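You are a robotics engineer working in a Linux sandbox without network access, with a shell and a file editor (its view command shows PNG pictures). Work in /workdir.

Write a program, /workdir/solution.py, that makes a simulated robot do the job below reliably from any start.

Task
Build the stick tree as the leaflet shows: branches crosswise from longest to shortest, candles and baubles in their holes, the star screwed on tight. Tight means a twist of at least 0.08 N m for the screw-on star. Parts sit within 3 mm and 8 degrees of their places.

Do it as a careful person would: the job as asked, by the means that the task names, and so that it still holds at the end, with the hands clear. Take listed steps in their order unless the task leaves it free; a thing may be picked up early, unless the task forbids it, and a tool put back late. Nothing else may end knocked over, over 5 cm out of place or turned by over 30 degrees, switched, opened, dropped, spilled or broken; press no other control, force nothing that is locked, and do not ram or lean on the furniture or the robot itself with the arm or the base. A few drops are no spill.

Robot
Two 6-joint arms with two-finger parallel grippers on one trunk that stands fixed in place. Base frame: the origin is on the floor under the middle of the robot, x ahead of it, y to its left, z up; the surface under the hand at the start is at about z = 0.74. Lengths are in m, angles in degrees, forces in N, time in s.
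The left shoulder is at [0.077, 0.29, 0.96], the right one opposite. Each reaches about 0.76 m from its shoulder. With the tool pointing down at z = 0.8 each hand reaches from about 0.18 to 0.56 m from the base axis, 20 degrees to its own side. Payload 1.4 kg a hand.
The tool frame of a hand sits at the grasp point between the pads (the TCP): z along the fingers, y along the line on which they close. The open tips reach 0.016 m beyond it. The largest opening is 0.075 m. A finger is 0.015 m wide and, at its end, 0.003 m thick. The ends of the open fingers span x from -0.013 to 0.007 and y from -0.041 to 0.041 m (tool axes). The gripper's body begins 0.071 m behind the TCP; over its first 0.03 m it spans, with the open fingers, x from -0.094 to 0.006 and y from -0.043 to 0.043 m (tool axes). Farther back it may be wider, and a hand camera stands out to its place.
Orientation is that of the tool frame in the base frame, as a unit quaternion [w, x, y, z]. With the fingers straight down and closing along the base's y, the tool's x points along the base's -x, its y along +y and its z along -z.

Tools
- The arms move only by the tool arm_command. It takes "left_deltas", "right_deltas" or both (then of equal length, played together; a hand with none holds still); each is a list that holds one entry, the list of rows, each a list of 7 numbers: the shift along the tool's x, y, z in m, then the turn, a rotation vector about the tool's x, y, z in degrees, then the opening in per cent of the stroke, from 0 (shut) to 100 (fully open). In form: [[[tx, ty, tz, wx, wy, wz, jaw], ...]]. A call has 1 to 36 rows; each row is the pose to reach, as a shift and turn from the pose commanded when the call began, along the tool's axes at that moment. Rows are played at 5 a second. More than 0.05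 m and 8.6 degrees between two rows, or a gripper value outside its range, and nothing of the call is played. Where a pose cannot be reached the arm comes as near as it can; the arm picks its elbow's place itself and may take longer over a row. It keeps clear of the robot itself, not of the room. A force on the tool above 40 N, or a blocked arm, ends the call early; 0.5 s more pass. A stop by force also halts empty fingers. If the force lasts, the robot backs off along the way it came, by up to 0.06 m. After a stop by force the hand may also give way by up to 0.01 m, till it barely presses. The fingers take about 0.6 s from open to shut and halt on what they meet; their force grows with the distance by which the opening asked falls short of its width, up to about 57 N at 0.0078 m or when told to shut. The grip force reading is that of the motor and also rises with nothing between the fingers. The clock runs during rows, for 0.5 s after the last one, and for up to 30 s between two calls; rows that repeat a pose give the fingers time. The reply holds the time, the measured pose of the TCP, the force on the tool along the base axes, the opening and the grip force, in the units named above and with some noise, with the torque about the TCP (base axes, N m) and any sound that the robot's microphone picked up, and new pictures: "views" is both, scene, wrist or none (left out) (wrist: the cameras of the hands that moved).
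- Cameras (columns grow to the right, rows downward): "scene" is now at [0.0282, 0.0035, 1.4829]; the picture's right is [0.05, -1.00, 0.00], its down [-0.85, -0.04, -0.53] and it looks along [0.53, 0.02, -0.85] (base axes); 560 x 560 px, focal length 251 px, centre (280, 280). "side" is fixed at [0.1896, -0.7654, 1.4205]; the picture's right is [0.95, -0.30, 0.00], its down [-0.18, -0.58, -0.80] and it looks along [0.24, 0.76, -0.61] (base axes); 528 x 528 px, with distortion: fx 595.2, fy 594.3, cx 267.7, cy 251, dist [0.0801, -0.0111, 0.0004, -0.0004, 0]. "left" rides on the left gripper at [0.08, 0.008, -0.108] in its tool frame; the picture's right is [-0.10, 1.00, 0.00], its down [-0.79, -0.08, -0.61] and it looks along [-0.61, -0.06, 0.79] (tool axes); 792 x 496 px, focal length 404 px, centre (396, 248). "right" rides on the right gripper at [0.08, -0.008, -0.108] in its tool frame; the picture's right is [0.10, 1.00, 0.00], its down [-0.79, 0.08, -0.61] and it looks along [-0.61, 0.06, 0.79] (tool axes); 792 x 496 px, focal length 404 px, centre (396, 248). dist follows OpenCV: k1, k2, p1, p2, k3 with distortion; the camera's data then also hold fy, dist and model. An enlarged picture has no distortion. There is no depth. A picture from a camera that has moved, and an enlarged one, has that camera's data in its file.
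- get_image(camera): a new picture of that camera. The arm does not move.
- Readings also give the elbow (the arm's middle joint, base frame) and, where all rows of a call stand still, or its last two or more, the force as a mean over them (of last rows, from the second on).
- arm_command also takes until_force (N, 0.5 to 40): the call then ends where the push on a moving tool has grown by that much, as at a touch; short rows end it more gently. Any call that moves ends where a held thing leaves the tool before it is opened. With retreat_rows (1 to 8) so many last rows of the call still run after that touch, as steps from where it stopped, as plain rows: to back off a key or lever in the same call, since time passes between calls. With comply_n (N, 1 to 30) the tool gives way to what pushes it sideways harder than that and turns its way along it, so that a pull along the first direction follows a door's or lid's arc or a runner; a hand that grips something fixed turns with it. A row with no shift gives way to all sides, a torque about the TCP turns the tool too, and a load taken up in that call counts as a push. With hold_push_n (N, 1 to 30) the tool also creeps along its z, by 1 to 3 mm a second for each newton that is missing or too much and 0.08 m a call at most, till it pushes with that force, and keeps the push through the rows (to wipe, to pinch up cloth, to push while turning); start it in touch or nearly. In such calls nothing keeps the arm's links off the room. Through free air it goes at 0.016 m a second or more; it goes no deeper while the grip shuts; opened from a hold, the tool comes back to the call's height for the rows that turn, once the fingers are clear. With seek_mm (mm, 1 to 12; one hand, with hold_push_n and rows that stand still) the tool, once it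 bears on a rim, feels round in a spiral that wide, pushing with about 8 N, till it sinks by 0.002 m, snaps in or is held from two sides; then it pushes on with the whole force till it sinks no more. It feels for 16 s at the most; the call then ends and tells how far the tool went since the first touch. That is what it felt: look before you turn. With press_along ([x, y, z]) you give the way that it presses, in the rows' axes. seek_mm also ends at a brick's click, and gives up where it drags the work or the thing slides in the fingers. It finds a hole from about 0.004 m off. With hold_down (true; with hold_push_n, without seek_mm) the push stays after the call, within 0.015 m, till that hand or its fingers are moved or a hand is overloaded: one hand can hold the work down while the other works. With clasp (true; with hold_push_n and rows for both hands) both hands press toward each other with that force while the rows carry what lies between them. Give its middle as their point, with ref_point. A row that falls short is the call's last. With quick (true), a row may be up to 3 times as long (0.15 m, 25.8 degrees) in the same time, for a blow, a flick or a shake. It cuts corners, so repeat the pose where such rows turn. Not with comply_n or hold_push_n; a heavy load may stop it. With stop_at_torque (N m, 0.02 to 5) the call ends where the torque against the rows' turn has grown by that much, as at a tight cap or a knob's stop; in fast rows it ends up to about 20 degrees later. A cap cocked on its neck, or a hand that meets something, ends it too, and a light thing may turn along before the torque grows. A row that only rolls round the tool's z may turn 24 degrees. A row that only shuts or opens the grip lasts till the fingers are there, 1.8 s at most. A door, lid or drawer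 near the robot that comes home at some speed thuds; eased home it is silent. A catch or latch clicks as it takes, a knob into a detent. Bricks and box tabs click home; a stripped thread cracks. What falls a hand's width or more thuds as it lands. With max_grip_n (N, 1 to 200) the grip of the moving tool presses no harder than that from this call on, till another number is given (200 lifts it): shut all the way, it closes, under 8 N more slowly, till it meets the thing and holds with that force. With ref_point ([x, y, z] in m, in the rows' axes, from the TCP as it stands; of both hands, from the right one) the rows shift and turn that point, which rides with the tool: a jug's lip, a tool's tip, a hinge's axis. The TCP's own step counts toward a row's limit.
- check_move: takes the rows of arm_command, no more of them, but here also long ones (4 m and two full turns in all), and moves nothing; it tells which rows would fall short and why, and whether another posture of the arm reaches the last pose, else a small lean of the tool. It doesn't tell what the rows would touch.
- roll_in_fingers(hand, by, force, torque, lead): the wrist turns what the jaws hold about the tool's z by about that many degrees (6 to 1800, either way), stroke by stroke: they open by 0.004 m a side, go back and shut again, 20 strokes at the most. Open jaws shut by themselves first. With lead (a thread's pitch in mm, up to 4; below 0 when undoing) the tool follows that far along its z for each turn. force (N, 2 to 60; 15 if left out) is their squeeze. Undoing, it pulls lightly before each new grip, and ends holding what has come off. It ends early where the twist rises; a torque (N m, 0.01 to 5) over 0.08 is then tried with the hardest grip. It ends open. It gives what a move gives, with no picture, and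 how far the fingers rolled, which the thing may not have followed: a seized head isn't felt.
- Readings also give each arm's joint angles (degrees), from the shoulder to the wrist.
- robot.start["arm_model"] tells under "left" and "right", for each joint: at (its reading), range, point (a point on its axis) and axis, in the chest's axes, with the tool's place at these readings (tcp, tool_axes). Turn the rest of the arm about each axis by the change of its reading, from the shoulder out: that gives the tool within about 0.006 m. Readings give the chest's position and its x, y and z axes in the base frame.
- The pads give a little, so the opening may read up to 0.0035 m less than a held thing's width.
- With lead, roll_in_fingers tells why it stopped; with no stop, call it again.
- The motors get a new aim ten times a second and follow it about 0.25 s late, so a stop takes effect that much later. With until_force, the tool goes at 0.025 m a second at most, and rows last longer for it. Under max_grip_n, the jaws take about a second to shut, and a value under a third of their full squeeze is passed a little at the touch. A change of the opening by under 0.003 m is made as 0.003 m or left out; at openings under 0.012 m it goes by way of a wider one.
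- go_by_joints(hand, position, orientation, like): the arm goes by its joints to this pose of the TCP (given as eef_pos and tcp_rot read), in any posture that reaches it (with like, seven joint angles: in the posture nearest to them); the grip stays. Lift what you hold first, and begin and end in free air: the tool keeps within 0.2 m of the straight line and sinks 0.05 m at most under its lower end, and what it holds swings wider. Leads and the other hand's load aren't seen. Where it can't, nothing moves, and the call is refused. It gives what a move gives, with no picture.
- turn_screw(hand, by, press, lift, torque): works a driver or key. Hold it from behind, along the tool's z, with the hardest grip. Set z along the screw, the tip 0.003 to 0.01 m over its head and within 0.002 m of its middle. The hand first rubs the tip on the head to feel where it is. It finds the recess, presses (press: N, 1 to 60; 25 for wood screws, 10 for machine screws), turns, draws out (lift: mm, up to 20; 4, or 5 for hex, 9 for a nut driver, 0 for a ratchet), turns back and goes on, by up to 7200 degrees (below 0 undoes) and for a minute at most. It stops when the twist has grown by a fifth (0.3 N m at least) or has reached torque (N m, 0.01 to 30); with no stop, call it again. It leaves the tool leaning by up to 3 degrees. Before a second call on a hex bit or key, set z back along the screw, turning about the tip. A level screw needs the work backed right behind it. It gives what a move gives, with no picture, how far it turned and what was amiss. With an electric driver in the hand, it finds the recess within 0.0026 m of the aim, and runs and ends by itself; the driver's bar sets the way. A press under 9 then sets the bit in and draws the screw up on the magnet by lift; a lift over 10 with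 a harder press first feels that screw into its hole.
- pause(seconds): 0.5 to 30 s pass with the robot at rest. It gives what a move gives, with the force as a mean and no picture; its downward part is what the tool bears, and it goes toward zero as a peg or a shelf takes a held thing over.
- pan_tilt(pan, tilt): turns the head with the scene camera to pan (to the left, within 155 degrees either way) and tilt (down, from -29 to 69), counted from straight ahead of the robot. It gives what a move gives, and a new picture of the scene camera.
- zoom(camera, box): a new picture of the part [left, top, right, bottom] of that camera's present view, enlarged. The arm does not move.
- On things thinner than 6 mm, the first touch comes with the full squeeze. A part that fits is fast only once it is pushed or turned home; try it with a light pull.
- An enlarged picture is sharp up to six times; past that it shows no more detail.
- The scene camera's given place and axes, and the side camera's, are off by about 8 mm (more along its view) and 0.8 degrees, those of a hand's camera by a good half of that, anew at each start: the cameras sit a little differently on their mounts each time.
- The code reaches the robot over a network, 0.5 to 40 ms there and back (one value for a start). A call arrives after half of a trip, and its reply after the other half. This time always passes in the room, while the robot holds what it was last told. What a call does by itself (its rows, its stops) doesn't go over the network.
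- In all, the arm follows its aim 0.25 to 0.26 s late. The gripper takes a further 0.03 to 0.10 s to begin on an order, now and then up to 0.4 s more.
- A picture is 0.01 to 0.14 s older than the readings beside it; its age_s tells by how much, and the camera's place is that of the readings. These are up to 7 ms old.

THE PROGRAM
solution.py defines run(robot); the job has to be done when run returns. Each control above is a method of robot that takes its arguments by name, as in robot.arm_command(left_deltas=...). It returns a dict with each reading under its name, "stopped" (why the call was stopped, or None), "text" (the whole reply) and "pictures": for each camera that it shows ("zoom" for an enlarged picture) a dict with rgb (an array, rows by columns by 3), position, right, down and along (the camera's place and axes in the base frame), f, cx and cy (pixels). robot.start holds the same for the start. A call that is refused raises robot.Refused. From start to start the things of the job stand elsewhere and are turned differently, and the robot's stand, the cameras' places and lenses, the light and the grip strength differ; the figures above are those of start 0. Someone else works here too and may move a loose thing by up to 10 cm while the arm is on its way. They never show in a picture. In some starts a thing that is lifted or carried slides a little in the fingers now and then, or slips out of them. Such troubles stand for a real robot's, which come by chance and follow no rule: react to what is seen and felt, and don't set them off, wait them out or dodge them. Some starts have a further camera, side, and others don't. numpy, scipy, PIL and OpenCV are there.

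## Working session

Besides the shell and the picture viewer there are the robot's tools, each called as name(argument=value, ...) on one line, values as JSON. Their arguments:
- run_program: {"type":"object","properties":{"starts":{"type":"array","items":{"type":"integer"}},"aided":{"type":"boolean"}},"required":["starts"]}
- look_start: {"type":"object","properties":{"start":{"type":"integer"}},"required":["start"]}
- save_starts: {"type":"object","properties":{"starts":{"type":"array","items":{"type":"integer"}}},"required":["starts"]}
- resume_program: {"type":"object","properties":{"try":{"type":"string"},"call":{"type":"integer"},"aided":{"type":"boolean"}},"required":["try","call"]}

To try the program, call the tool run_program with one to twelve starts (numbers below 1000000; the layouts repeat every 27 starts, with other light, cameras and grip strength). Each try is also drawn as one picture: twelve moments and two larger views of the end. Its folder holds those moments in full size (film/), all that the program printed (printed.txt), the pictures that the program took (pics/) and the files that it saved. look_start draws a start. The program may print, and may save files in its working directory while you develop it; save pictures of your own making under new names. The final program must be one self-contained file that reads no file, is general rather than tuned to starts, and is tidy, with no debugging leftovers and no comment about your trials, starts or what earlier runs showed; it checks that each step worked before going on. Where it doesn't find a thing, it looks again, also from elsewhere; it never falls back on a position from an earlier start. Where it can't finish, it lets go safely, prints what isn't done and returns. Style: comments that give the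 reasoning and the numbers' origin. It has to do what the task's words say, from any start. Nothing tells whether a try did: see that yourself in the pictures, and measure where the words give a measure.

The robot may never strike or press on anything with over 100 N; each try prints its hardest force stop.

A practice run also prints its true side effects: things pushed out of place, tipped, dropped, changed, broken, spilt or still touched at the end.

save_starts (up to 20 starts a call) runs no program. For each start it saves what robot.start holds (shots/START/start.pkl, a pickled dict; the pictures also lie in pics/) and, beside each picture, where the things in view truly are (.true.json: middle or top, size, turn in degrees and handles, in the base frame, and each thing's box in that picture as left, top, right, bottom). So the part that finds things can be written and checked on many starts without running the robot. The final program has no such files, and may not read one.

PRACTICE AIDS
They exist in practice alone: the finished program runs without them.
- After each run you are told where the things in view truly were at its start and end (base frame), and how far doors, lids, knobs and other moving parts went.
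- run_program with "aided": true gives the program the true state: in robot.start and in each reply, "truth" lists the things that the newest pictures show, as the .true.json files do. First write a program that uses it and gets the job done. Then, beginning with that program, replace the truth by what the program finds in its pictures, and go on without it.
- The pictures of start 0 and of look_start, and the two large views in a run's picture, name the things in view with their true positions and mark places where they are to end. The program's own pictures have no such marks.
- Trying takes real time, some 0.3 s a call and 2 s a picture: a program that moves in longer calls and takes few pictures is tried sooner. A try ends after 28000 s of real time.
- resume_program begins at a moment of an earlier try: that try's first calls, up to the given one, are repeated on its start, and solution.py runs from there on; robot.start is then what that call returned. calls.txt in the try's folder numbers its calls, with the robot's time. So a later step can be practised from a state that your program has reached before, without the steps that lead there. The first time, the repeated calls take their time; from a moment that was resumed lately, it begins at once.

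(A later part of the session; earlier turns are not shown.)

```bash
cd /workdir && cat src/rig.py src/plan.py
```

```text
# ---------------------------------------------------------------- moving and looking


class Trouble(Exception):
    """A step did not go as it was planned."""


def in_axes(R, covariance):
    """A covariance of shift and turn, turned by R."""
    M = np.kron(np.eye(2), R)
    return M @ doubt_matrix(covariance) @ M.T


class Rig:
    """The robot, with what is known of its arms and of the table."""

    def __init__(self, robot):
        self.robot = robot
        self.arms = {hand: Arm(hand, robot.start) for hand in HANDS}
        self.rng = np.random.default_rng(1)
        self.bench = self.head = self.head_lens = None

    def other(self, arm):
        return self.arms[OTHER[arm.hand]]

    def note(self, reply, moved=None, path=()):
        for arm in self.arms.values():
            if arm.hand + "_eef_pos" in reply:
                read = inverse(arm.hand, read_pose(reply, arm.hand))
                arm.moved(list(path) if arm is moved else [], arm.read if read is None else read)
                arm.opening = max(0.0, reply[arm.hand + "_gripper_width"])
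        return reply

    def anchor(self, arm, aim):
        """Rows count from the commanded pose, which only this call sets outright."""
        T = forward(arm.hand, np.clip(aim, JOINT_LOW + 0.01, JOINT_HIGH - 0.01))
        x, y, z, w = Rotation.from_matrix(T[:3, :3]).as_quat().tolist()
        self.note(self.robot.go_by_joints(hand=arm.hand, position=T[:3, 3].tolist(), orientation=[w, x, y, z]))
        arm.aim = inverse(arm.hand, T)

    def play(self, arm, aims, jaw=None, **options):
        """Command these motor angles, a row each."""
        arm.jaw = arm.jaw if jaw is None else min(jaw, FULL_OPENING)
        rows, last = [], arm.aim
        for aim in aims:
            aim = np.clip(aim, JOINT_LOW + 0.003, JOINT_HIGH - 0.003)
            far, turn = gap(forward(arm.hand, last), forward(arm.hand, aim))
            n = 1 + int(max(far / 0.047, turn / 8.0))  # under the limits for a row
            rows += [last + (aim - last) * (i + 1) / n for i in range(n)]
            last = aim
        for chunk in (rows[i:i + 36] for i in range(0, len(rows), 36)):
            back, deltas, path = inv(forward(arm.hand, arm.aim)), [], [arm.read]
            for aim in chunk:
                D = back @ forward(arm.hand, aim)
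                deltas.append([*D[:3, 3].tolist(), *np.degrees(rotvec(D[:3, :3])).tolist(), 100 * arm.jaw / FULL_OPENING])
                path.append(np.clip(path[-1], aim - arm.drag[1], aim - arm.drag[0]))
            reply = self.robot.arm_command(**{arm.hand + "_deltas": [deltas]}, **options)
            # Over a long way the rows tell best how a joint came to rest; over a short one the readings do.
            path = np.where(np.ptp(path, axis=0) > 0.02, np.array(path) - path[-1] + inverse(arm.hand, read_pose(reply, arm.hand)), arm.read)
            self.note(reply, arm, path)
            arm.aim = chunk[-1]
            if reply["stopped"] or "out of reach" in reply["text"]:
                if "commanded pose is now the measured one" in reply["text"]:
                    arm.aim = arm.read.copy()
                else:
                    self.anchor(arm, arm.read)
                raise Trouble(reply["stopped"] or f"the {arm.hand} arm fell short")
        return reply

    def glide(self, arm, path, relax=True, **options):
        """Follow true joint angles, a row each, with the command leading each joint by its friction."""
        at, aims = arm.q, []
        for q in path:
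            going = np.sign(q - at) * (abs(q - at) > 0.0015)
            at = np.where(going != 0, q, at)
            aims.append(arm.motors(at) - arm.model[LASH] * going + arm.lead(going, at))
        rest = [arm.motors(at) + arm.lead(0, at)] if relax else []
        return self.play(arm, aims + aims[-1:] + rest, **options)

    def obstacles(self, arm, but=()):
        return Solids(self.bench.things(but) + self.bench.room, self.other(arm).beads())

    def travel(self, arm, goal, jaw=None):
        """Go through free air to true joint angles, the slower the closer things are."""
        solids = Solids(self.bench.things() + self.bench.room + [self.bench.carpet], self.other(arm).beads())
        carried = arm.carried(None if jaw is None else max(jaw, arm.opening))
        way = None
        unsure = math.sqrt(np.trace(arm.camera().doubt[:3, :3]))
        for margin in (0.022 + unsure, 0.01 + unsure):
            way = way or find_way(arm.q, goal, lambda q: arm.beads(q, carried), arm.room, solids, margin, self.rng)
        if way is None:
            raise Trouble(f"no free way for the {arm.hand} arm")
        path, step = [], 0.008
        for a, b in zip(way, way[1:]):
            s = 0.0
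            while s < 1:
                beads = arm.beads(a + s * (b - a), carried)
                rate = max(100 * np.linalg.norm(arm.beads(a + (s + 0.01) * (b - a), carried) - beads, axis=1).max(), 1e-6)
                step = min(0.045, step + 0.015, 0.006 + 0.6 * max(solids.gap(beads), 0), 0.01 + 0.5 * (1 - s) * rate)
                s = min(1.0, s + step / rate)
                path.append(a + s * (b - a))
        self.glide(arm, path, jaw=jaw)
        DEV.say('travel', arm.hand, len(path), 'rows, miss', (difference(arm.tool(), arm.tool(goal))[:3] * 1000).round(1), np.degrees(arm.q - goal).round(2), arm.held and arm.held.name)

    def line(self, arm, T, step=0.01, **options):
        """Take the tool straight to a pose."""
        start = arm.tool()
        far, turn = gap(start, T)
        n = 1 + int(max(far, turn / 400) / step)
        path = [arm.solve(blend(start, T, (i + 1) / n)) for i in range(n)]
        if min(arm.room(q) for q in path) < -1:
            raise Trouble(f"a straight way is out of the {arm.hand} arm's reach")
        return self.glide(arm, path, **options)

    def settle(self, arm, T, point=(0, 0, 0), within=(0.001, 0.001, 0.001), tries=6):
        """Bring a point of the tool to where it is at pose T, by the readings. Returns what is still missing.

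        The shoulder and elbow stick and then jump by a third of a degree, and the base joint is loose, so the
        last millimetres are left to the wrist, at the price of a slight lean."""
        within = np.asarray(within)
        for attempt in range(tries + 1):
            q, tool = arm.q, arm.tool()
            miss = np.concatenate([apply(T, point) - apply(tool, point), difference(T, tool)[3:]])
            if attempt == tries or (abs(miss[:3]) < within).all() and np.linalg.norm(miss[3:]) < 0.02:
                return miss[:3]
            J = spread_at(apply(tool, point) - tool[:3, 3]) @ jacobian(arm.hand, q)
            weight = np.concatenate([1 / within, [60, 60, 60]])
            best = None
            for free in ([3, 4, 5], [0, 3, 4, 5], [2, 3, 4, 5], [1, 3, 4, 5], [0, 2, 3, 4, 5], [0, 1, 3, 4, 5], range(6)):
                move = np.zeros(6)
                A = J[:, free] * weight[:, None]
                move[free] = np.linalg.solve(A.T @ A + 100 * np.eye(len(free)), A.T @ (miss * weight))
                cost = (((J @ move - miss) * weight) ** 2).sum() + 0.45 * (len(free) - 3)
                if best is None or cost < best[0]:
                    best = cost, move
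            going = np.sign(best[1]) * (abs(best[1]) > 0.0004)
            move = (best[1] - arm.model[LASH] * (going - arm.lash)) * abs(going)
            before = arm.read
            self.play(arm, [before + move + arm.lead(going)] * 3 + [before + move + arm.lead(0)])

            short = np.clip(before + move - arm.read, -0.005, 0.005)
            for side in (0, 1):
                arm.drag[side] += 0.6 * short * (going == 2 * side - 1)
            arm.drag = np.clip(arm.drag, DRAG - 0.6 * abs(DRAG), DRAG + 0.6 * abs(DRAG))

    def set_jaw(self, arm, *openings, **options):
        """Take the jaws through these openings, a row each."""
        rows = [[0, 0, 0, 0, 0, 0, 100 * min(1.0, max(0.0, opening / FULL_OPENING))] for opening in openings]
        arm.jaw = rows[-1][6] / 100 * FULL_OPENING
        return self.note(self.robot.arm_command(**{arm.hand + "_deltas": [rows]}, **options))

    def covers(self, cameras=None):
        return [Cover(arm.beads(carried=arm.carried(held=False)), 0.002, (cameras or {}).get(arm.hand))
                for arm in self.arms.values()]

    def hand_picture(self, arm):
        picture = self.robot.get_image(camera=arm.hand)["pictures"][arm.hand]
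        read = inverse(arm.hand, told_pose(picture) @ inv(arm.told_mount))
        arm.moved([], arm.read if read is None else read)
        return picture

    def head_view(self, points, size=None):
        """An enlarged picture from the head that holds the points, stitched from several if need be."""
        f, centre, width = self.head_lens
        local = apply(inv(self.head.T), points)
        uv = centre + f * local[:, :2] / local[:, 2:]
        size = size or int(np.clip(np.ptp(uv, axis=0).max(), width / 6 + 1, width))
        edges = []
        for low, high in zip(np.clip(uv.min(0), 0, width), np.clip(uv.max(0), 0, width)):
            n = max(1, int(np.ceil((high - low - 12) / (size - 10))))
            starts = np.linspace(low, high - size, n) if n > 1 else np.array([(low + high - size) / 2])
            edges.append(np.clip(starts, 0, width - size).astype(int).tolist())
        pictures = [self.robot.zoom(camera="scene", box=[x, y, x + size, y + size])["pictures"]["zoom"]
                    for x, y in itertools.product(*edges)]
        return View(stitched(pictures), self.head)

    def look(self, arms, head_at=None, pictures=None):
        """Fit all that the hands' cameras show, and the head's around `head_at`: the arms' models, the parts and
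        what is held are brought up to date. Each part gets `seen`, its count of edge points, and `score`."""
        pictures = pictures or [self.hand_picture(arm) for arm in arms]
        cameras = {hand: arm.camera() for hand, arm in self.arms.items()}
        views = [View(picture, cameras[arm.hand]) for arm, picture in zip(arms, pictures)]
        if head_at is not None:
            views.append(self.head_view(head_at + 0.1 * np.array([(0, -1, 0.3), (0, 1, -1)])))
        holders = [arm for arm in self.arms.values() if arm.held]
        for arm in holders:
            tool = arm.tool()
            arm.held.T, arm.held.carrier = tool @ arm.grip, cameras[arm.hand]
            arm.held.doubt = in_axes(tool[:3, :3], arm.grip_doubt)
        things = self.bench.things() + [arm.held for arm in holders]
        before = [t.T for t in things]
        pairs = [(view, t) for view in views for t in things if view.shows(t)]
        unsure = max(leeway(view, self.bench.fixed[0]) for view in views) > 0.008
        traces = fit(pairs, things + self.covers(cameras) + self.bench.room[1:], None, (5, 4, 2, 1.2) if unsure else (3, 1.8, 1.2))
        trusted = all(agreement([t for t in traces if t.view is view]) > 0.45 for view in views[:len(arms)])
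        for thing, T in zip(things, before):
            own = [t for t in traces if t.thing is thing]
            thing.seen, thing.score = sum(t.n for t in own), agreement(own)
            thing.share = thing.seen / max(1, sum(t.expected for t in own))
            if thing.carrier is None and thing.doubt is not None:
                if trusted and thing.score > 0.4:
                    thing.doubt = thing.covariance + doubt_matrix(DRIFT)
                else:
                    thing.T = T
        for arm in holders:
            held, tool = arm.held, cameras[arm.hand].T @ inv(arm.mount)
            if held.score > 0.4:
                arm.grip = inv(tool) @ held.T
                arm.grip_doubt = in_axes(tool[:3, :3].T, held.covariance) + doubt_matrix(DRIFT)
            held.carrier = None
        for arm in arms if trusted else ():
            if hasattr(cameras[arm.hand], "covariance"):
                arm.learn(cameras[arm.hand])
        DEV.look(self, views, traces)
        return trusted
# ---------------------------------------------------------------- choosing how to hold a part

STAND_OFF = 0.045  # a hand comes in and leaves over this length


class Hold:
    """The tool's pose T in a part's frame: turned by R, with the part's point `at` at `contact` between the pads."""

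    def __init__(self, R, at, contact, width, cost):
        self.T, self.width, self.cost = pose(R, np.subtract(at, R @ contact)), width, cost


def down_to(R, at, floor, up):
    """Where `at` lies between the pads when the fingertips are 3 mm above `floor`, measured along `up`."""
    lowest = (FINGER[:, :3] * (1, 0, 1) @ (R.T @ up) - FINGER[:, 3]).min()
    return R.T @ up * (np.dot(at, up) - floor - 0.003 + lowest)


def all_holds(name):
    """The holds for a part. Fingers that lean by some 40 degrees reach both the table and the tree, and their
    camera sees the hole, so other leans cost more; those near 90 are for setting up a part that lies."""
    if name == "rod":
        for pitch, height in itertools.product((55, 65, 75, 85, 95, 110), (0.075, 0.1, 0.125)):
            for flip in (0, 180) if pitch > 80 else (0,):
                yield Hold(tool_axes(0, pitch) @ rot_z(flip), height * UP, (-0.002, 0, 0.004 if pitch < 70 else 0.011),
                           ROD_WIDTH, abs(pitch - 55) / 30 + 10 * height)
    elif name == "candle":
        for pitch, height in itertools.product((0, 15, 30, 40, 50, 60, 70, 80, 90, 110), (0.036, 0.045)):
            for flip in (0, 180) if pitch > 80 else (0,):
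                deep = 0.007 if pitch < 60 and height < 0.04 else 0.012
                yield Hold(tool_axes(0, pitch) @ rot_z(flip), height * UP, (-0.002, 0, deep),
                           CANDLE_WIDTH, (abs(pitch - 40) / 25) ** 1.5 + 100 * (height - 0.036))
    elif name == "bauble":
        for pitch, roll in itertools.product((0, 15, 30, 40, 50, 60, 70, 85, 100), (0, 20, -20, 40, -40)):
            for flip in (0, 180) if pitch > 65 and not roll else (0,):
                yield Hold(tool_axes(0, pitch) @ rot([0, 0, np.radians(roll + flip)]), BALL_CENTRE * UP,
                           (-0.0015, 0, 0.0105), 2 * BALL_RADIUS, (abs(pitch - 40) / 25) ** 1.5 + abs(roll) / 15)
    elif name == "star":
        tips = UP * (STAR_CENTRE + STAR_OUTER * math.sin(np.radians(18)))
        for pitch, flip in itertools.product((60, 70, 80, 90, 105, 120), (0, 180)):
            R = tool_axes(90, pitch) @ rot_z(flip)
            contact = down_to(R, tips, -SLEEVE_WIDTH / 2, np.array([0, -1.0, 0])) * (0, 0, 1) + (-0.002, 0, 0)
            yield Hold(R, tips, contact, 2 * STAR_OUTER * math.cos(np.radians(18)), abs(pitch - 75) / 30)
    else:
        end = SHAPES[name].length / 2
        for pitch, off in itertools.product((0, 15, 28, 35, 42, 50), (0, 0.012, 0.022, 0.035, 0.05, 0.062)):
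            for roll, width, half in ((0, BRANCH_WIDTH, BRANCH_HEIGHT / 2), (90, BRANCH_HEIGHT, BRANCH_WIDTH / 2),
                                      (-90, BRANCH_HEIGHT, BRANCH_WIDTH / 2)) if off < end - 0.012 else ():
                turn = rot([np.radians(roll), 0, 0])
                R, at = turn @ tool_axes(0, pitch), np.array([-off, 0, 0])
                contact = down_to(R, at, -half, turn[:, 2]) + R.T @ (0.006 * math.sin(np.radians(pitch)), 0, 0)
                yield Hold(R, at, contact, width, abs(pitch - 38) / 30 + 15 * abs(off - 0.03) + abs(roll) / 30)


@lru_cache(maxsize=None)
def holds(name):
    """The holds in which the part stays clear of the gripper's body, cheapest first."""
    body = PALM["left"], FINGER[FINGER[:, 2] < -0.04] * (1, 0, 1, 1)
    solids = Solids([part(name, np.eye(4))])
    return sorted((h for h in all_holds(name) if solids.gap(moved_beads(h.T, np.vstack(body))) > 0.008),
                  key=lambda h: h.cost)


@lru_cache(maxsize=None)
def twins(name, seated=False):
    """The turns that leave a part as it is. A star that is being seated may face any way."""
    step = 90 if name == "rod" else 5 if name == "candle" and seated else 15 if name in ("candle", "bauble") or seated and name == "star" else 180
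    return [pose(rot_z(a)) for a in range(0, 360, step)]


def stand_off(tool, length=STAND_OFF):
    return shifted(tool, length * unit(UP - tool[:3, 2]))


class Reach:
    """An arm at a part: the part's pose, how far each finger stands off it when open, and what that costs."""

    def __init__(self, arm, hold, T, play, cost):
        self.arm, self.hold, self.T, self.play, self.cost = arm, hold, T, play, cost

    @property
    def opening(self):
        return min(FULL_OPENING, self.hold.width + 2 * max(self.play, 0.0018))  # the least step of the jaws is 3 mm


def tightness(solids, beads, tool):
    """Below 1 where there is room: the fingertips need 1.3 mm, and what is farther from them more, up to 10 mm."""
    need = np.minimum(0.0008 + 0.035 * np.linalg.norm(beads[:, :3] - tool[:3, 3], axis=1), 0.01)
    return float((need / np.maximum(solids.gaps(beads), 1e-6)).max())


class Spot:
    """Where a hand is to take or leave a part: at one of `poses`, and held `lift` higher on the way."""

    def __init__(self, name, poses, lift, solids, seated=False):
        self.name, self.lift, self.solids, self.known = name, lift, solids, {}
        self.poses = [(T @ turn, i) for i, T in enumerate(poses) for turn in twins(name, seated)
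                      if solids["left"].gap(moved_beads(shifted(T @ turn, lift * UP), SHAPES[name].beads)) > 0.001]

    def reach(self, arm, hold):
        if (arm, hold) not in self.known:
            self.known[arm, hold] = self.cheapest(arm, hold)
        return self.known[arm, hold]

    def cheapest(self, arm, hold):
        """The best way for an arm to come here with a hold and to leave again, or None. Later poses cost more."""
        options, solids, best = [], self.solids[arm.hand], None
        for T, rank in self.poses:
            tool = T @ hold.T
            qs = [arm.solve(tool) if tool[2, 2] < 0.2 else None]
            if arm.room(qs[0]) > 3:
                qs += [arm.solve(stand_off(tool)), arm.solve(shifted(tool, self.lift * UP))]
                room = min(map(arm.room, qs))
                # With the wrist bent far to a side two joints nearly line up, and small moves need large turns.
                if room > 3:
                    options.append((6 / room + 0.3 / math.cos(qs[0][4]) ** 2 + 0.5 * rank, T, tool, qs))
        for cost, T, tool, qs in sorted(options, key=lambda o: o[0]):
            whole = None
            for play in (0.0006, 0.002, 0.004, 0.008):
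                carried = hand_beads(arm.hand, min(FULL_OPENING, hold.width + 2 * play))
                tight = tightness(solids, moved_beads(tool, carried), tool)
                if tight > 1 or best and cost + 0.25 + 3 * max(tight, whole or 0) ** 2 > best.cost - 0.1:
                    break
                whole = whole or max(tightness(solids, arm.beads(q, carried), arm.tool(q))
                                     for q in qs + [(qs[0] + qs[1]) / 2, (qs[0] + qs[2]) / 2])
                total = cost + 0.002 / max(play, 0.001) + 3 * max(tight, whole) ** 2
                if whole < 1 and (best is None or total < best.cost):
                    best = Reach(arm, hold, T, play, total)
        return best


def best_move(arms, *spots, limit=12.0):
    """The cheapest arm and hold that serve at all the spots: its cost and a Reach for each spot, or None."""
    best = None
    for hold, arm in itertools.product(holds(spots[0].name), arms):
        cost, found = hold.cost, []
        for spot in spots:
            # No spot costs less than 0.7, which saves trying most holds.
            reach = spot.reach(arm, hold) if cost + 0.7 * (len(spots) - len(found)) < limit else None
            if reach is None:
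                break
            found.append(reach)
            cost += reach.cost
        if len(found) == len(spots) and cost < limit:
            best, limit = (cost, *found), cost
    return best
```

```bash
cd /workdir && cat src/scout.py src/job.py src/devlog.py src/x4.py src/x5.py
```

```text
# ---------------------------------------------------------------- getting to know the table

KIT = ["rod", "star"] + [f"branch {i + 1}" for i in range(len(BRANCH_LENGTHS))] + 4 * ["candle", "bauble"]
PARKED = {hand: pose(tool_axes(0, 0), (0.26, 0.42 * SIDE[hand], 1.0)) for hand in HANDS}  # out of the head's view


class Scout(Rig):
    """Finds the parts, and places to look at them from."""

    def wake(self):
        """Take the arms out of the way, find the foot, and fit the head's and the hands' cameras."""
        for arm in self.arms.values():
            self.anchor(arm, inverse(arm.hand, shifted(forward(arm.hand, arm.read), (-0.01, 0, 0.01))))
            self.line(arm, PARKED[arm.hand], 0.04, jaw=FULL_OPENING)
            camera = Thing(None, arm.told_mount.copy(), (0.004, 0.3))
            fingers = Thing(finger_outline(FULL_OPENING), np.eye(4))
            views = [View(picture, camera) for picture in (self.robot.start["pictures"][arm.hand], self.hand_picture(arm))]
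            traces = fit([(view, fingers) for view in views], search=0.008, rounds=(4, 3, 2, 1.2), spacing=4)
            DEV.say('fingers', arm.hand, [round(t.agreement(), 2) for t in traces], difference(camera.T, arm.told_mount) * 1000)
            arm.camera_mount = camera.T
            arm.adopt()
        for pan, tilt in ((0, 58), (0, 48), (20, 58), (-20, 58)):
            picture = self.robot.pan_tilt(pan=pan, tilt=tilt)["pictures"]["scene"]
            self.head = Thing(None, told_pose(picture), (0.02, 2), "head")
            self.head_lens = picture["f"], np.array([picture["cx"], picture["cy"]]), picture["rgb"].shape[1]
            foot = find_foot(View(picture, self.head))
            if foot is not None:
                break
        else:
            raise Trouble("the tree's foot is not to be seen")
        view = self.table_view(foot)
        closer = find_foot(view)
        self.bench = Bench(foot if closer is None else closer)
        fit([(view, thing) for thing in self.bench.fixed[:4]], search=0.012, rounds=(4, 3))
        traces = fit([(view, thing) for thing in self.bench.fixed], rounds=(3, 2, 1.2))
        DEV.say('head', [round(t.agreement(), 2) for t in traces], self.bench.foot[:3, 3], heading(self.bench.foot[:, 0]))
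        self.head.doubt = 4 * self.head.covariance  # it was fitted to things that are only a few pixels high
        self.survey(view)
        for arm in self.arms.values():
            self.calibrate(arm)

    def table_view(self, foot):
        corners = list(itertools.product((-0.24, 0.3), (-0.56, 0.56), (0,)))
        return self.head_view(apply(foot, corners), 160)

    def wanted(self):
        """The names of the parts that should lie about."""
        placed = self.bench.built + [arm.held for arm in self.arms.values() if arm.held]
        return list((Counter(KIT) - Counter(t.name for t in placed)).elements())

    def park(self, arm):
        if gap(arm.tool(), PARKED[arm.hand])[0] > 0.04:
            self.travel(arm, arm.solve(PARKED[arm.hand]))

    def survey(self, view=None):
        """Bring the loose parts up to date with the head's camera."""
        if view is None:
            for arm in self.arms.values():
                self.park(arm)
            view = self.table_view(self.bench.foot)
        view.camera = self.head.copy()
        self.bench.look_over(view, self.wanted(), self.covers())
        self.overview = view
        DEV.say('survey', [(t.name, t.p.round(3).tolist()) for t in self.bench.loose], 'missing', self.bench.missing(self.wanted()))

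    def viewpoint(self, arm, points, merit=None, avoid=None, margin=0.02, distances=(0.18, 0.22, 0.28)):
        """Joint angles from which a hand's camera sees the points past its own fingers, or None. `merit` rates
        a line of sight (camera to points); the arm keeps `margin` from all things and from the beads `avoid`."""
        points = np.atleast_2d(points)
        other = self.other(arm)
        things = self.bench.things() + self.bench.room
        solids = Solids(things, other.beads() if avoid is None else np.vstack([avoid, other.beads()]))
        screens = things + [Cover(other.beads(carried=other.carried(held=False)))]
        options = []
        for azimuth, pitch in itertools.product(range(-180, 180, 15), range(0, 80, 15)):
            R = tool_axes(azimuth, pitch)
            for far, aside in itertools.product(distances, (0, -0.4, 0.4)):
                sight = far * R @ unit((-0.32, aside, 0.95))  # 20 degrees over the picture's middle, clear of the fingertips
                q = arm.solve(pose(R, points.mean(0) - sight - R @ arm.mount[:3, 3]))
                if arm.room(q) > 5:
                    worth = (merit(sight) if merit else 0.2 / far) - 0.1 * abs(aside) - 0.02 * abs(q - arm.q).sum()
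                    options.append((worth, points.mean(0) - sight, q))
        best = None, None
        for worth, eye, q in sorted(options, key=lambda o: -o[0]):
            if best[0] is not None and worth <= best[0]:
                break
            worth -= hidden(eye, points, screens, 0.001).mean()
            if (best[0] is None or worth > best[0]) and solids.gap(arm.beads(q)) > margin:
                best = worth, q
        return best[1]

    def calibrate(self, arm):
        """Look at the table from a few very different postures, which settles the arm's model."""
        for turn in range(8):
            spot = apply(self.bench.foot, (0.04, SIDE[arm.hand] * (0.0, 0.16, -0.04, 0.1)[turn % 4], 0.03))
            toward = tool_axes(SIDE[arm.hand] * (-35, -85, -10, 40, -70, 0, 70, -40)[turn], (40, 60, 75, 45, 40, 30, 50, 70)[turn])[:, 2]
            unsure = math.sqrt(np.trace(arm.camera().doubt[:3, :3]))
            q = self.viewpoint(arm, spot, lambda sight: unit(sight) @ toward, None, 0.035 + 1.5 * unsure, (0.24, 0.3, 0.38))
            if q is not None:
                self.travel(arm, q)
                before = arm.tool()
                ok = self.look([arm])
                DEV.say('calib', arm.hand, ok, 'unsure %.1f' % (unsure * 1000), 'moved', gap(before, arm.tool()))
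        self.park(arm)
# ---------------------------------------------------------------- the job

TOUCHED = (0.002, 2)  # how far the play in the holes lets the parts of the tree shift
JUST_GRIPPED = ((0.002, 0.0005, 0.002), (1.5, 3, 1.5))  # in the tool's axes: the pads centre and align a part
LIFT = 0.045  # clears the rod's holder and all that lies on the table


class Seat:
    """A part's place in the tree: `local` in the frame of the part that carries it, reached from `depth` above."""

    def __init__(self, name, local, depth, on=None):
        self.name, self.local, self.depth, self.on, self.thing = name, local, depth, on, None

    def pose(self, foot):
        return (foot if self.on is None else self.on.pose(foot) if self.on.thing is None else self.on.thing.T) @ self.local


def leaflet():
    """The seats in the leaflet's order."""
    rod = Seat("rod", pose(None, (0, 0, SOCKET_TOP - SOCKET_DEPTH)), SOCKET_DEPTH)
    branches = []
    for level in range(len(BRANCH_LENGTHS)):
        under = SOCKET_DEPTH + level * BRANCH_HEIGHT
        branches.append(Seat(f"branch {level + 1}", pose(rot_z(0 if level % 2 else 90), (0, 0, under + BRANCH_HEIGHT / 2)),
                             ROD_LENGTH - under, rod))
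    ornaments = [Seat(ORNAMENT_ON[level], pose(None, (end * (BRANCH_LENGTHS[level] / 2 - HOLE_FROM_END), 0,
                                                      BRANCH_HEIGHT / 2 - STEM_LENGTH)), STEM_LENGTH, branches[level])
                 for level in (1, 0, 5, 4) for end in (1, -1)]
    return [rod, *branches, *ornaments, Seat("star", pose(None, (0, 0, ROD_NECK)), ROD_LENGTH - ROD_NECK, rod)]


def facing(T, like):
    """The turn of T by a multiple of 90 degrees about its z that comes nearest to the pose `like`."""
    return pose(rot_z(90 * round(heading(T[:3, :3].T @ like[:3, 0]) / 90)))


class Job(Scout):

    def __init__(self, robot):
        super().__init__(robot)
        self.seats = leaflet()

    def solids(self, but=(), more=()):
        """For each hand, what it has to keep off while the other is parked."""
        things = self.bench.things(but) + self.bench.room + list(more)
        return {hand: Solids(things, self.other(arm).beads(self.other(arm).solve(PARKED[OTHER[hand]])))
                for hand, arm in self.arms.items()}

    def touched(self):
        for thing in self.bench.built:
            thing.doubt = TOUCHED

    def spot_of(self, seat, solids):
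        T = seat.pose(self.bench.foot)
        if seat.name in ("candle", "bauble"):
            return Spot(seat.name, [T @ pose(None, 0.007 * UP)], 0.015, solids, True)
        return Spot(seat.name, [T], seat.depth + 0.012, solids, True)

    def free_poses(self, thing):
        """Poses in which a part could rest on the board or the table, clear of other parts and of the tree to come."""
        bench = self.bench
        tree = [part(seat.name, seat.pose(bench.foot)) for seat in self.seats[1:3]]
        near = Solids([t for t in bench.things([thing]) if t.name != "board"] +
                      [Thing(t.shape, shifted(t.T, (0, 0, BOARD_TOP - t.p[2]))) for t in tree])
        R, height = resting(thing.name)
        for _ in range(3000):
            p = np.array([self.rng.uniform(0.24, 0.58), self.rng.uniform(-0.38, 0.38), 0])
            T = pose(rot_z(self.rng.uniform(0, 360)) @ R)
            T[:3, 3] = p + (bench.floor(p) + height) * UP - T[:3, :3] @ thing.shape.bounds[0] * (1, 1, 0)
            beads = moved_beads(T, thing.shape.beads)
            level = {bench.floor(b[:3] + d) for b in beads[::3] for d in 0.012 * np.array([(1, 1, 0), (-1, -1, 0)])}
            x = apply(inv(bench.foot), beads[:, :3])[:, 0]
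            if len(level) == 1 and -0.16 < x.min() and x.max() < 0.19 and near.gap(beads) > 0.025:
                yield T

    def shift_aside(self, thing, goal, more=()):
        """Lay a part down where it can be taken with a hold that serves at the spot `goal`."""
        arms = self.arms.values()
        solids, later = self.solids([thing]), self.solids([thing], more)
        here = Spot(thing.name, [thing.T], LIFT, solids)
        found = []
        for T in itertools.islice(self.free_poses(thing), 150):
            first = best_move(arms, here, Spot(thing.name, [T], LIFT, solids))
            second = first and best_move(arms, goal, Spot(thing.name, [T], LIFT, later), limit=8)
            if second:
                found.append((first[0] + second[0], *first[1:]))
                if len(found) == 4:
                    break
        if not found:
            raise Trouble(f"no way to bring the {thing.name} within reach")
        _, take, leave = min(found, key=lambda f: f[0])
        self.pick(thing, take)
        self.put_down(take.arm, leave)

    def pick(self, thing, reach):
        arm, hold = reach.arm, reach.hold
        self.park(self.other(arm))
        thing.T, thing.doubt = reach.T, FOUND
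        self.travel(arm, arm.solve(stand_off(thing.T @ hold.T)), reach.opening)
        for length in (0.015, 0):
            self.look([arm])
            DEV.say('pick', thing.name, 'score %.2f seen %d' % (thing.score, thing.seen), 'moved %.4f %.1f' % gap(thing.T, reach.T))
            self.line(arm, stand_off(thing.T @ hold.T, length), 0.008)
        miss = self.settle(arm, thing.T @ hold.T, (0, 0, 0.008))
        DEV.say('at grip', (miss * 1000).round(1), 'opening', arm.opening, 'asked', arm.jaw)
        self.look([arm])
        self.set_jaw(arm, hold.width + 0.002, hold.width - 0.002, 0, 0)
        DEV.say('gripped', arm.opening, hold.width)
        if not -0.005 < arm.opening - hold.width < 0.002:
            raise Trouble(f"the fingers missed the {thing.name}")
        self.bench.loose.remove(thing)
        arm.held, arm.grip, arm.grip_doubt = thing, inv(arm.tool()) @ thing.T, doubt_matrix(JUST_GRIPPED)
        self.line(arm, shifted(arm.tool(), LIFT * UP), 0.007)
        self.look([arm])
        DEV.say('lifted %.2f' % thing.score, thing.seen, 'grip off', (difference(arm.grip, inv(hold.T)) * 1000).round(1))

    def put_down(self, arm, reach):
        self.travel(arm, arm.solve(shifted(reach.T, LIFT * UP) @ inv(arm.grip)))
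        self.look([arm])
        self.line(arm, shifted(reach.T, 0.006 * UP) @ inv(arm.grip), 0.008)
        self.line(arm, shifted(reach.T, -0.002 * UP) @ inv(arm.grip), 0.003)
        thing = self.let_go(arm, reach, self.bench.loose)
        self.look([arm])
        DEV.say('put down', thing.name, 'score %.2f' % thing.score, 'off %.4f %.1f' % gap(thing.T, reach.T))

    def line_up(self, arm, want, within, watchers, head_at=None):
        """Bring what a hand holds to the pose that the function `want` gives."""
        for attempt in range(7):
            self.look(watchers, head_at)
            miss = difference(want(), arm.held.T)
            DEV.say('line up', arm.held.name, 'score %.2f' % arm.held.score, (miss[:3] * 1000).round(2), np.degrees(miss[3:]).round(1))
            if (abs(miss[:3]) < within).all() and np.linalg.norm(miss[3:]) < 0.03:
                return
            goal = want() @ inv(arm.held.T) @ arm.tool()
            if np.linalg.norm(miss[:3]) > 0.005 or np.linalg.norm(miss[3:]) > 0.03:
                self.line(arm, goal, 0.006)
            self.settle(arm, goal, arm.grip[:3, 3], np.multiply(within, 0.6), 3)

    def let_go(self, arm, reach, where):
        thing = arm.held
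        self.set_jaw(arm, reach.hold.width - 0.002, reach.opening, reach.opening)
        thing.T, thing.doubt, arm.held = arm.tool() @ arm.grip, TOUCHED, None
        where.append(thing)
        self.line(arm, stand_off(arm.tool()), 0.008)
        return thing

    def watch(self, arm, reach, lift, points):
        """Bring the other hand's camera to where it sees the points from another side."""
        watcher = self.other(arm)
        tool = reach.T @ reach.hold.T
        swept = np.vstack([arm.beads(arm.solve(T), arm.carried(reach.opening)) for T in (tool, stand_off(tool), shifted(tool, lift * UP))])
        own = unit(np.mean(points, 0) - (arm.tool() @ arm.mount)[:3, 3])
        q = self.viewpoint(watcher, points, lambda sight: 0.2 * np.linalg.norm(cross(sight, own)) / (sight @ sight), swept)
        if q is None:
            return [arm]
        self.travel(watcher, q, FULL_OPENING)
        return [arm, watcher]

    def fetch(self, seat):
        """Pick up a part for a seat, in a hold that serves there. Returns the Reach at the seat."""
        for _ in range(3):
            things = [t for t in self.bench.loose if t.name == seat.name]
            goal = self.spot_of(seat, self.solids(things))
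            moves = [(best_move(self.arms.values(), goal, Spot(t.name, [t.T], LIFT, self.solids([t]))), t) for t in things]
            if any(move for move, _ in moves):
                (cost, place, take), thing = min((m for m in moves if m[0]), key=lambda m: m[0][0])
                DEV.say('fetch', seat.name, take.arm.hand, 'cost %.1f' % cost, 'play', take.play, place.play)
                self.pick(thing, take)
                return place
            self.shift_aside(things[0], goal)

    def thread_on(self, seat, place):
        """Lower the rod into its socket, or a branch over the rod."""
        arm, foot = place.arm, self.bench.foot
        turn = facing(seat.pose(foot), place.T)

        def over(height):
            return seat.pose(foot) @ pose(None, height * UP) @ turn

        self.travel(arm, arm.solve(over(seat.depth + 0.012) @ inv(arm.grip)))
        if seat.name == "rod":
            eyes = self.watch(arm, place, seat.depth, [over(seat.depth + h)[:3, 3] for h in (0.002, 0.02, 0.04)]), None
        else:
            eyes = [arm], over(seat.depth)[:3, 3]
        self.line_up(arm, lambda: over(seat.depth + 0.006), (0.001, 0.001, 0.003), *eyes)
        first = max(0.0, seat.depth - 0.024)
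        for height in [first, *np.linspace(first, -0.002, 2 + int(first / 0.06))[1:]]:
            goal = over(height) @ inv(arm.grip)
            self.line(arm, goal, 0.005 if height == first else 0.009)
            DEV.say('lowered to %.3f' % height, (difference(arm.tool(), goal) * 1000).round(1))
        seat.thing = self.let_go(arm, place, self.bench.built)
        seat.thing.T = seat.thing.T @ inv(turn)
        self.touched()
        self.look(*eyes)
        DEV.say('left', seat.name, '%.2f' % seat.thing.score, (difference(seat.thing.T, seat.pose(foot)) * 1000).round(1), 'rod', (difference(self.seats[0].thing.T, self.seats[0].pose(foot)) * 1000).round(1))
import pickle as _pk, time as _tm
class _Log:
    """Development only: keeps every call and reply."""
    def __init__(s, robot):
        s._r = robot; s.start = robot.start; s.Refused = robot.Refused; s.n = 0
        s.f = open('log.pkl', 'wb'); s._w('start', {}, robot.start)
    def _w(s, name, kw, r, wall=0):
        r = dict(r); P = {}
        for c, p in (r.get('pictures') or {}).items():
            p = dict(p); p['jpg'] = cv2.imencode('.png', p.pop('rgb'), [cv2.IMWRITE_PNG_COMPRESSION, 1])[1].tobytes(); P[c] = p
        r['pictures'] = P; r['wall'] = wall; r['cpu'] = _tm.process_time()
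        _pk.dump((s.n, name, kw, r), s.f); s.f.flush()
    def note(s, tag, **kw):
        _pk.dump((s.n, 'note', dict(kw, tag=tag), {}), s.f); s.f.flush()
    def __getattr__(s, name):
        fn = getattr(s._r, name)
        def call(**kw):
            t = _tm.time(); r = fn(**kw); s.n += 1; s._w(name, kw, r, _tm.time() - t); return r
        return call
np.set_printoptions(precision=4, suppress=True, linewidth=170)
class _Dev:
    log = None; k = 0; out = None
    def say(s, *a):
        if s.out is None: s.out = open('dev.txt', 'w')
        print('[%d]' % (s.log.n if s.log else 0), *a, file=s.out, flush=True)
    def look(s, rig, views, traces):
        rec = []
        for v in views:
            pts = []
            for t in traces:
                if t.view is v and t.n:
                    uv = v.project(apply(t.thing.T, t.local))[0]; pts.append(np.column_stack([uv, (t.trust > 0.2) & (abs(t.misfit()[0]) < 1.5)]).astype(np.float32))
            rec.append((v.camera.name, np.vstack(pts) if pts else np.zeros((0, 3)), v.camera.T.copy()))
        things = {id(t.thing): t.thing for t in traces if t.n}
        if s.log: s.log.note('look', views=rec, things=[(t.name, t.T.copy(), t.seen, t.score) for t in things.values()])
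    def save(s, job, tag):
        def th(t): return None if t is None else (t.name, t.T, t.doubt, {k: v for k, v in t.__dict__.items() if k not in ('shape', 'carrier')})
        A = {h: {k: (th(v) if k == 'held' else v) for k, v in a.__dict__.items()} for h, a in job.arms.items()}
        st = dict(arms=A, foot=job.bench.foot, loose=[th(t) for t in job.bench.loose], built=[th(t) for t in job.bench.built], head=th(job.head), lens=job.head_lens, extra={}, seats=[None if x.thing is None else job.bench.built.index(x.thing) for x in job.seats])
        _pk.dump(st, open('state_%s_%d.pkl' % (tag, s.log.n + s.base), 'wb')); s.say('saved', tag, s.log.n + s.base)
    base = 0
    def load(s, cls, robot, path):
        st = _pk.load(open(path, 'rb')); job = cls.__new__(cls); job.robot = robot; job.rng = np.random.default_rng(2); s.base = int(path.split('_')[-1][:-4])
        def th(x):
            if x is None: return None
            t = Thing(SHAPES.get(x[0]), x[1]); t.__dict__.update(x[3]); return t
        job.arms = {}
        for h, d in st['arms'].items():
            a = Arm.__new__(Arm); a.__dict__.update(d); a.held = th(d['held']); job.arms[h] = a
        job.bench = Bench(st['foot']); job.bench.loose = [th(t) for t in st['loose']]; job.bench.built = [th(t) for t in st['built']]
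        job.head = th(st['head']); job.head_lens = st['lens']; job.seats = leaflet()
        for x, i in zip(job.seats, st.get('seats', range(len(job.bench.built)))): x.thing = None if i is None else job.bench.built[i]
        return job
DEV = _Dev()
def run(robot):
    robot = DEV.log = _Log(robot)
    job = Job(robot)
    job.wake()
    DEV.save(job, 'awake')
    for seat in job.seats[:9]:
        job.thread_on(seat, job.fetch(seat))
        DEV.save(job, seat.name.replace(' ', ''))
def run(robot):
    robot = DEV.log = _Log(robot)
    job = DEV.load(Job, robot, '/workdir/runs/008_start0/state_rod_91.pkl')
    job.park(job.arms['right']); arm = job.arms['left']
    job.travel(arm, arm.solve(pose(tool_axes(-70, 45), (0.45, 0.12, 0.9))))
    rec = []
    for j in range(6):
        base = arm.aim.copy(); step = (0.05, 0.15, 0.15, 0.1, 0.1, 0.1)[j]
        for k in list(range(1, 15)) + list(range(13, -15, -1)) + list(range(-13, 15)) + [14, 14, 0, 0]:
            aim = base.copy(); aim[j] += np.radians(step * k)
            job.play(arm, [aim]); rec.append((j, aim, arm.read.copy()))
    _pk.dump(rec, open('rec.pkl', 'wb'))
```

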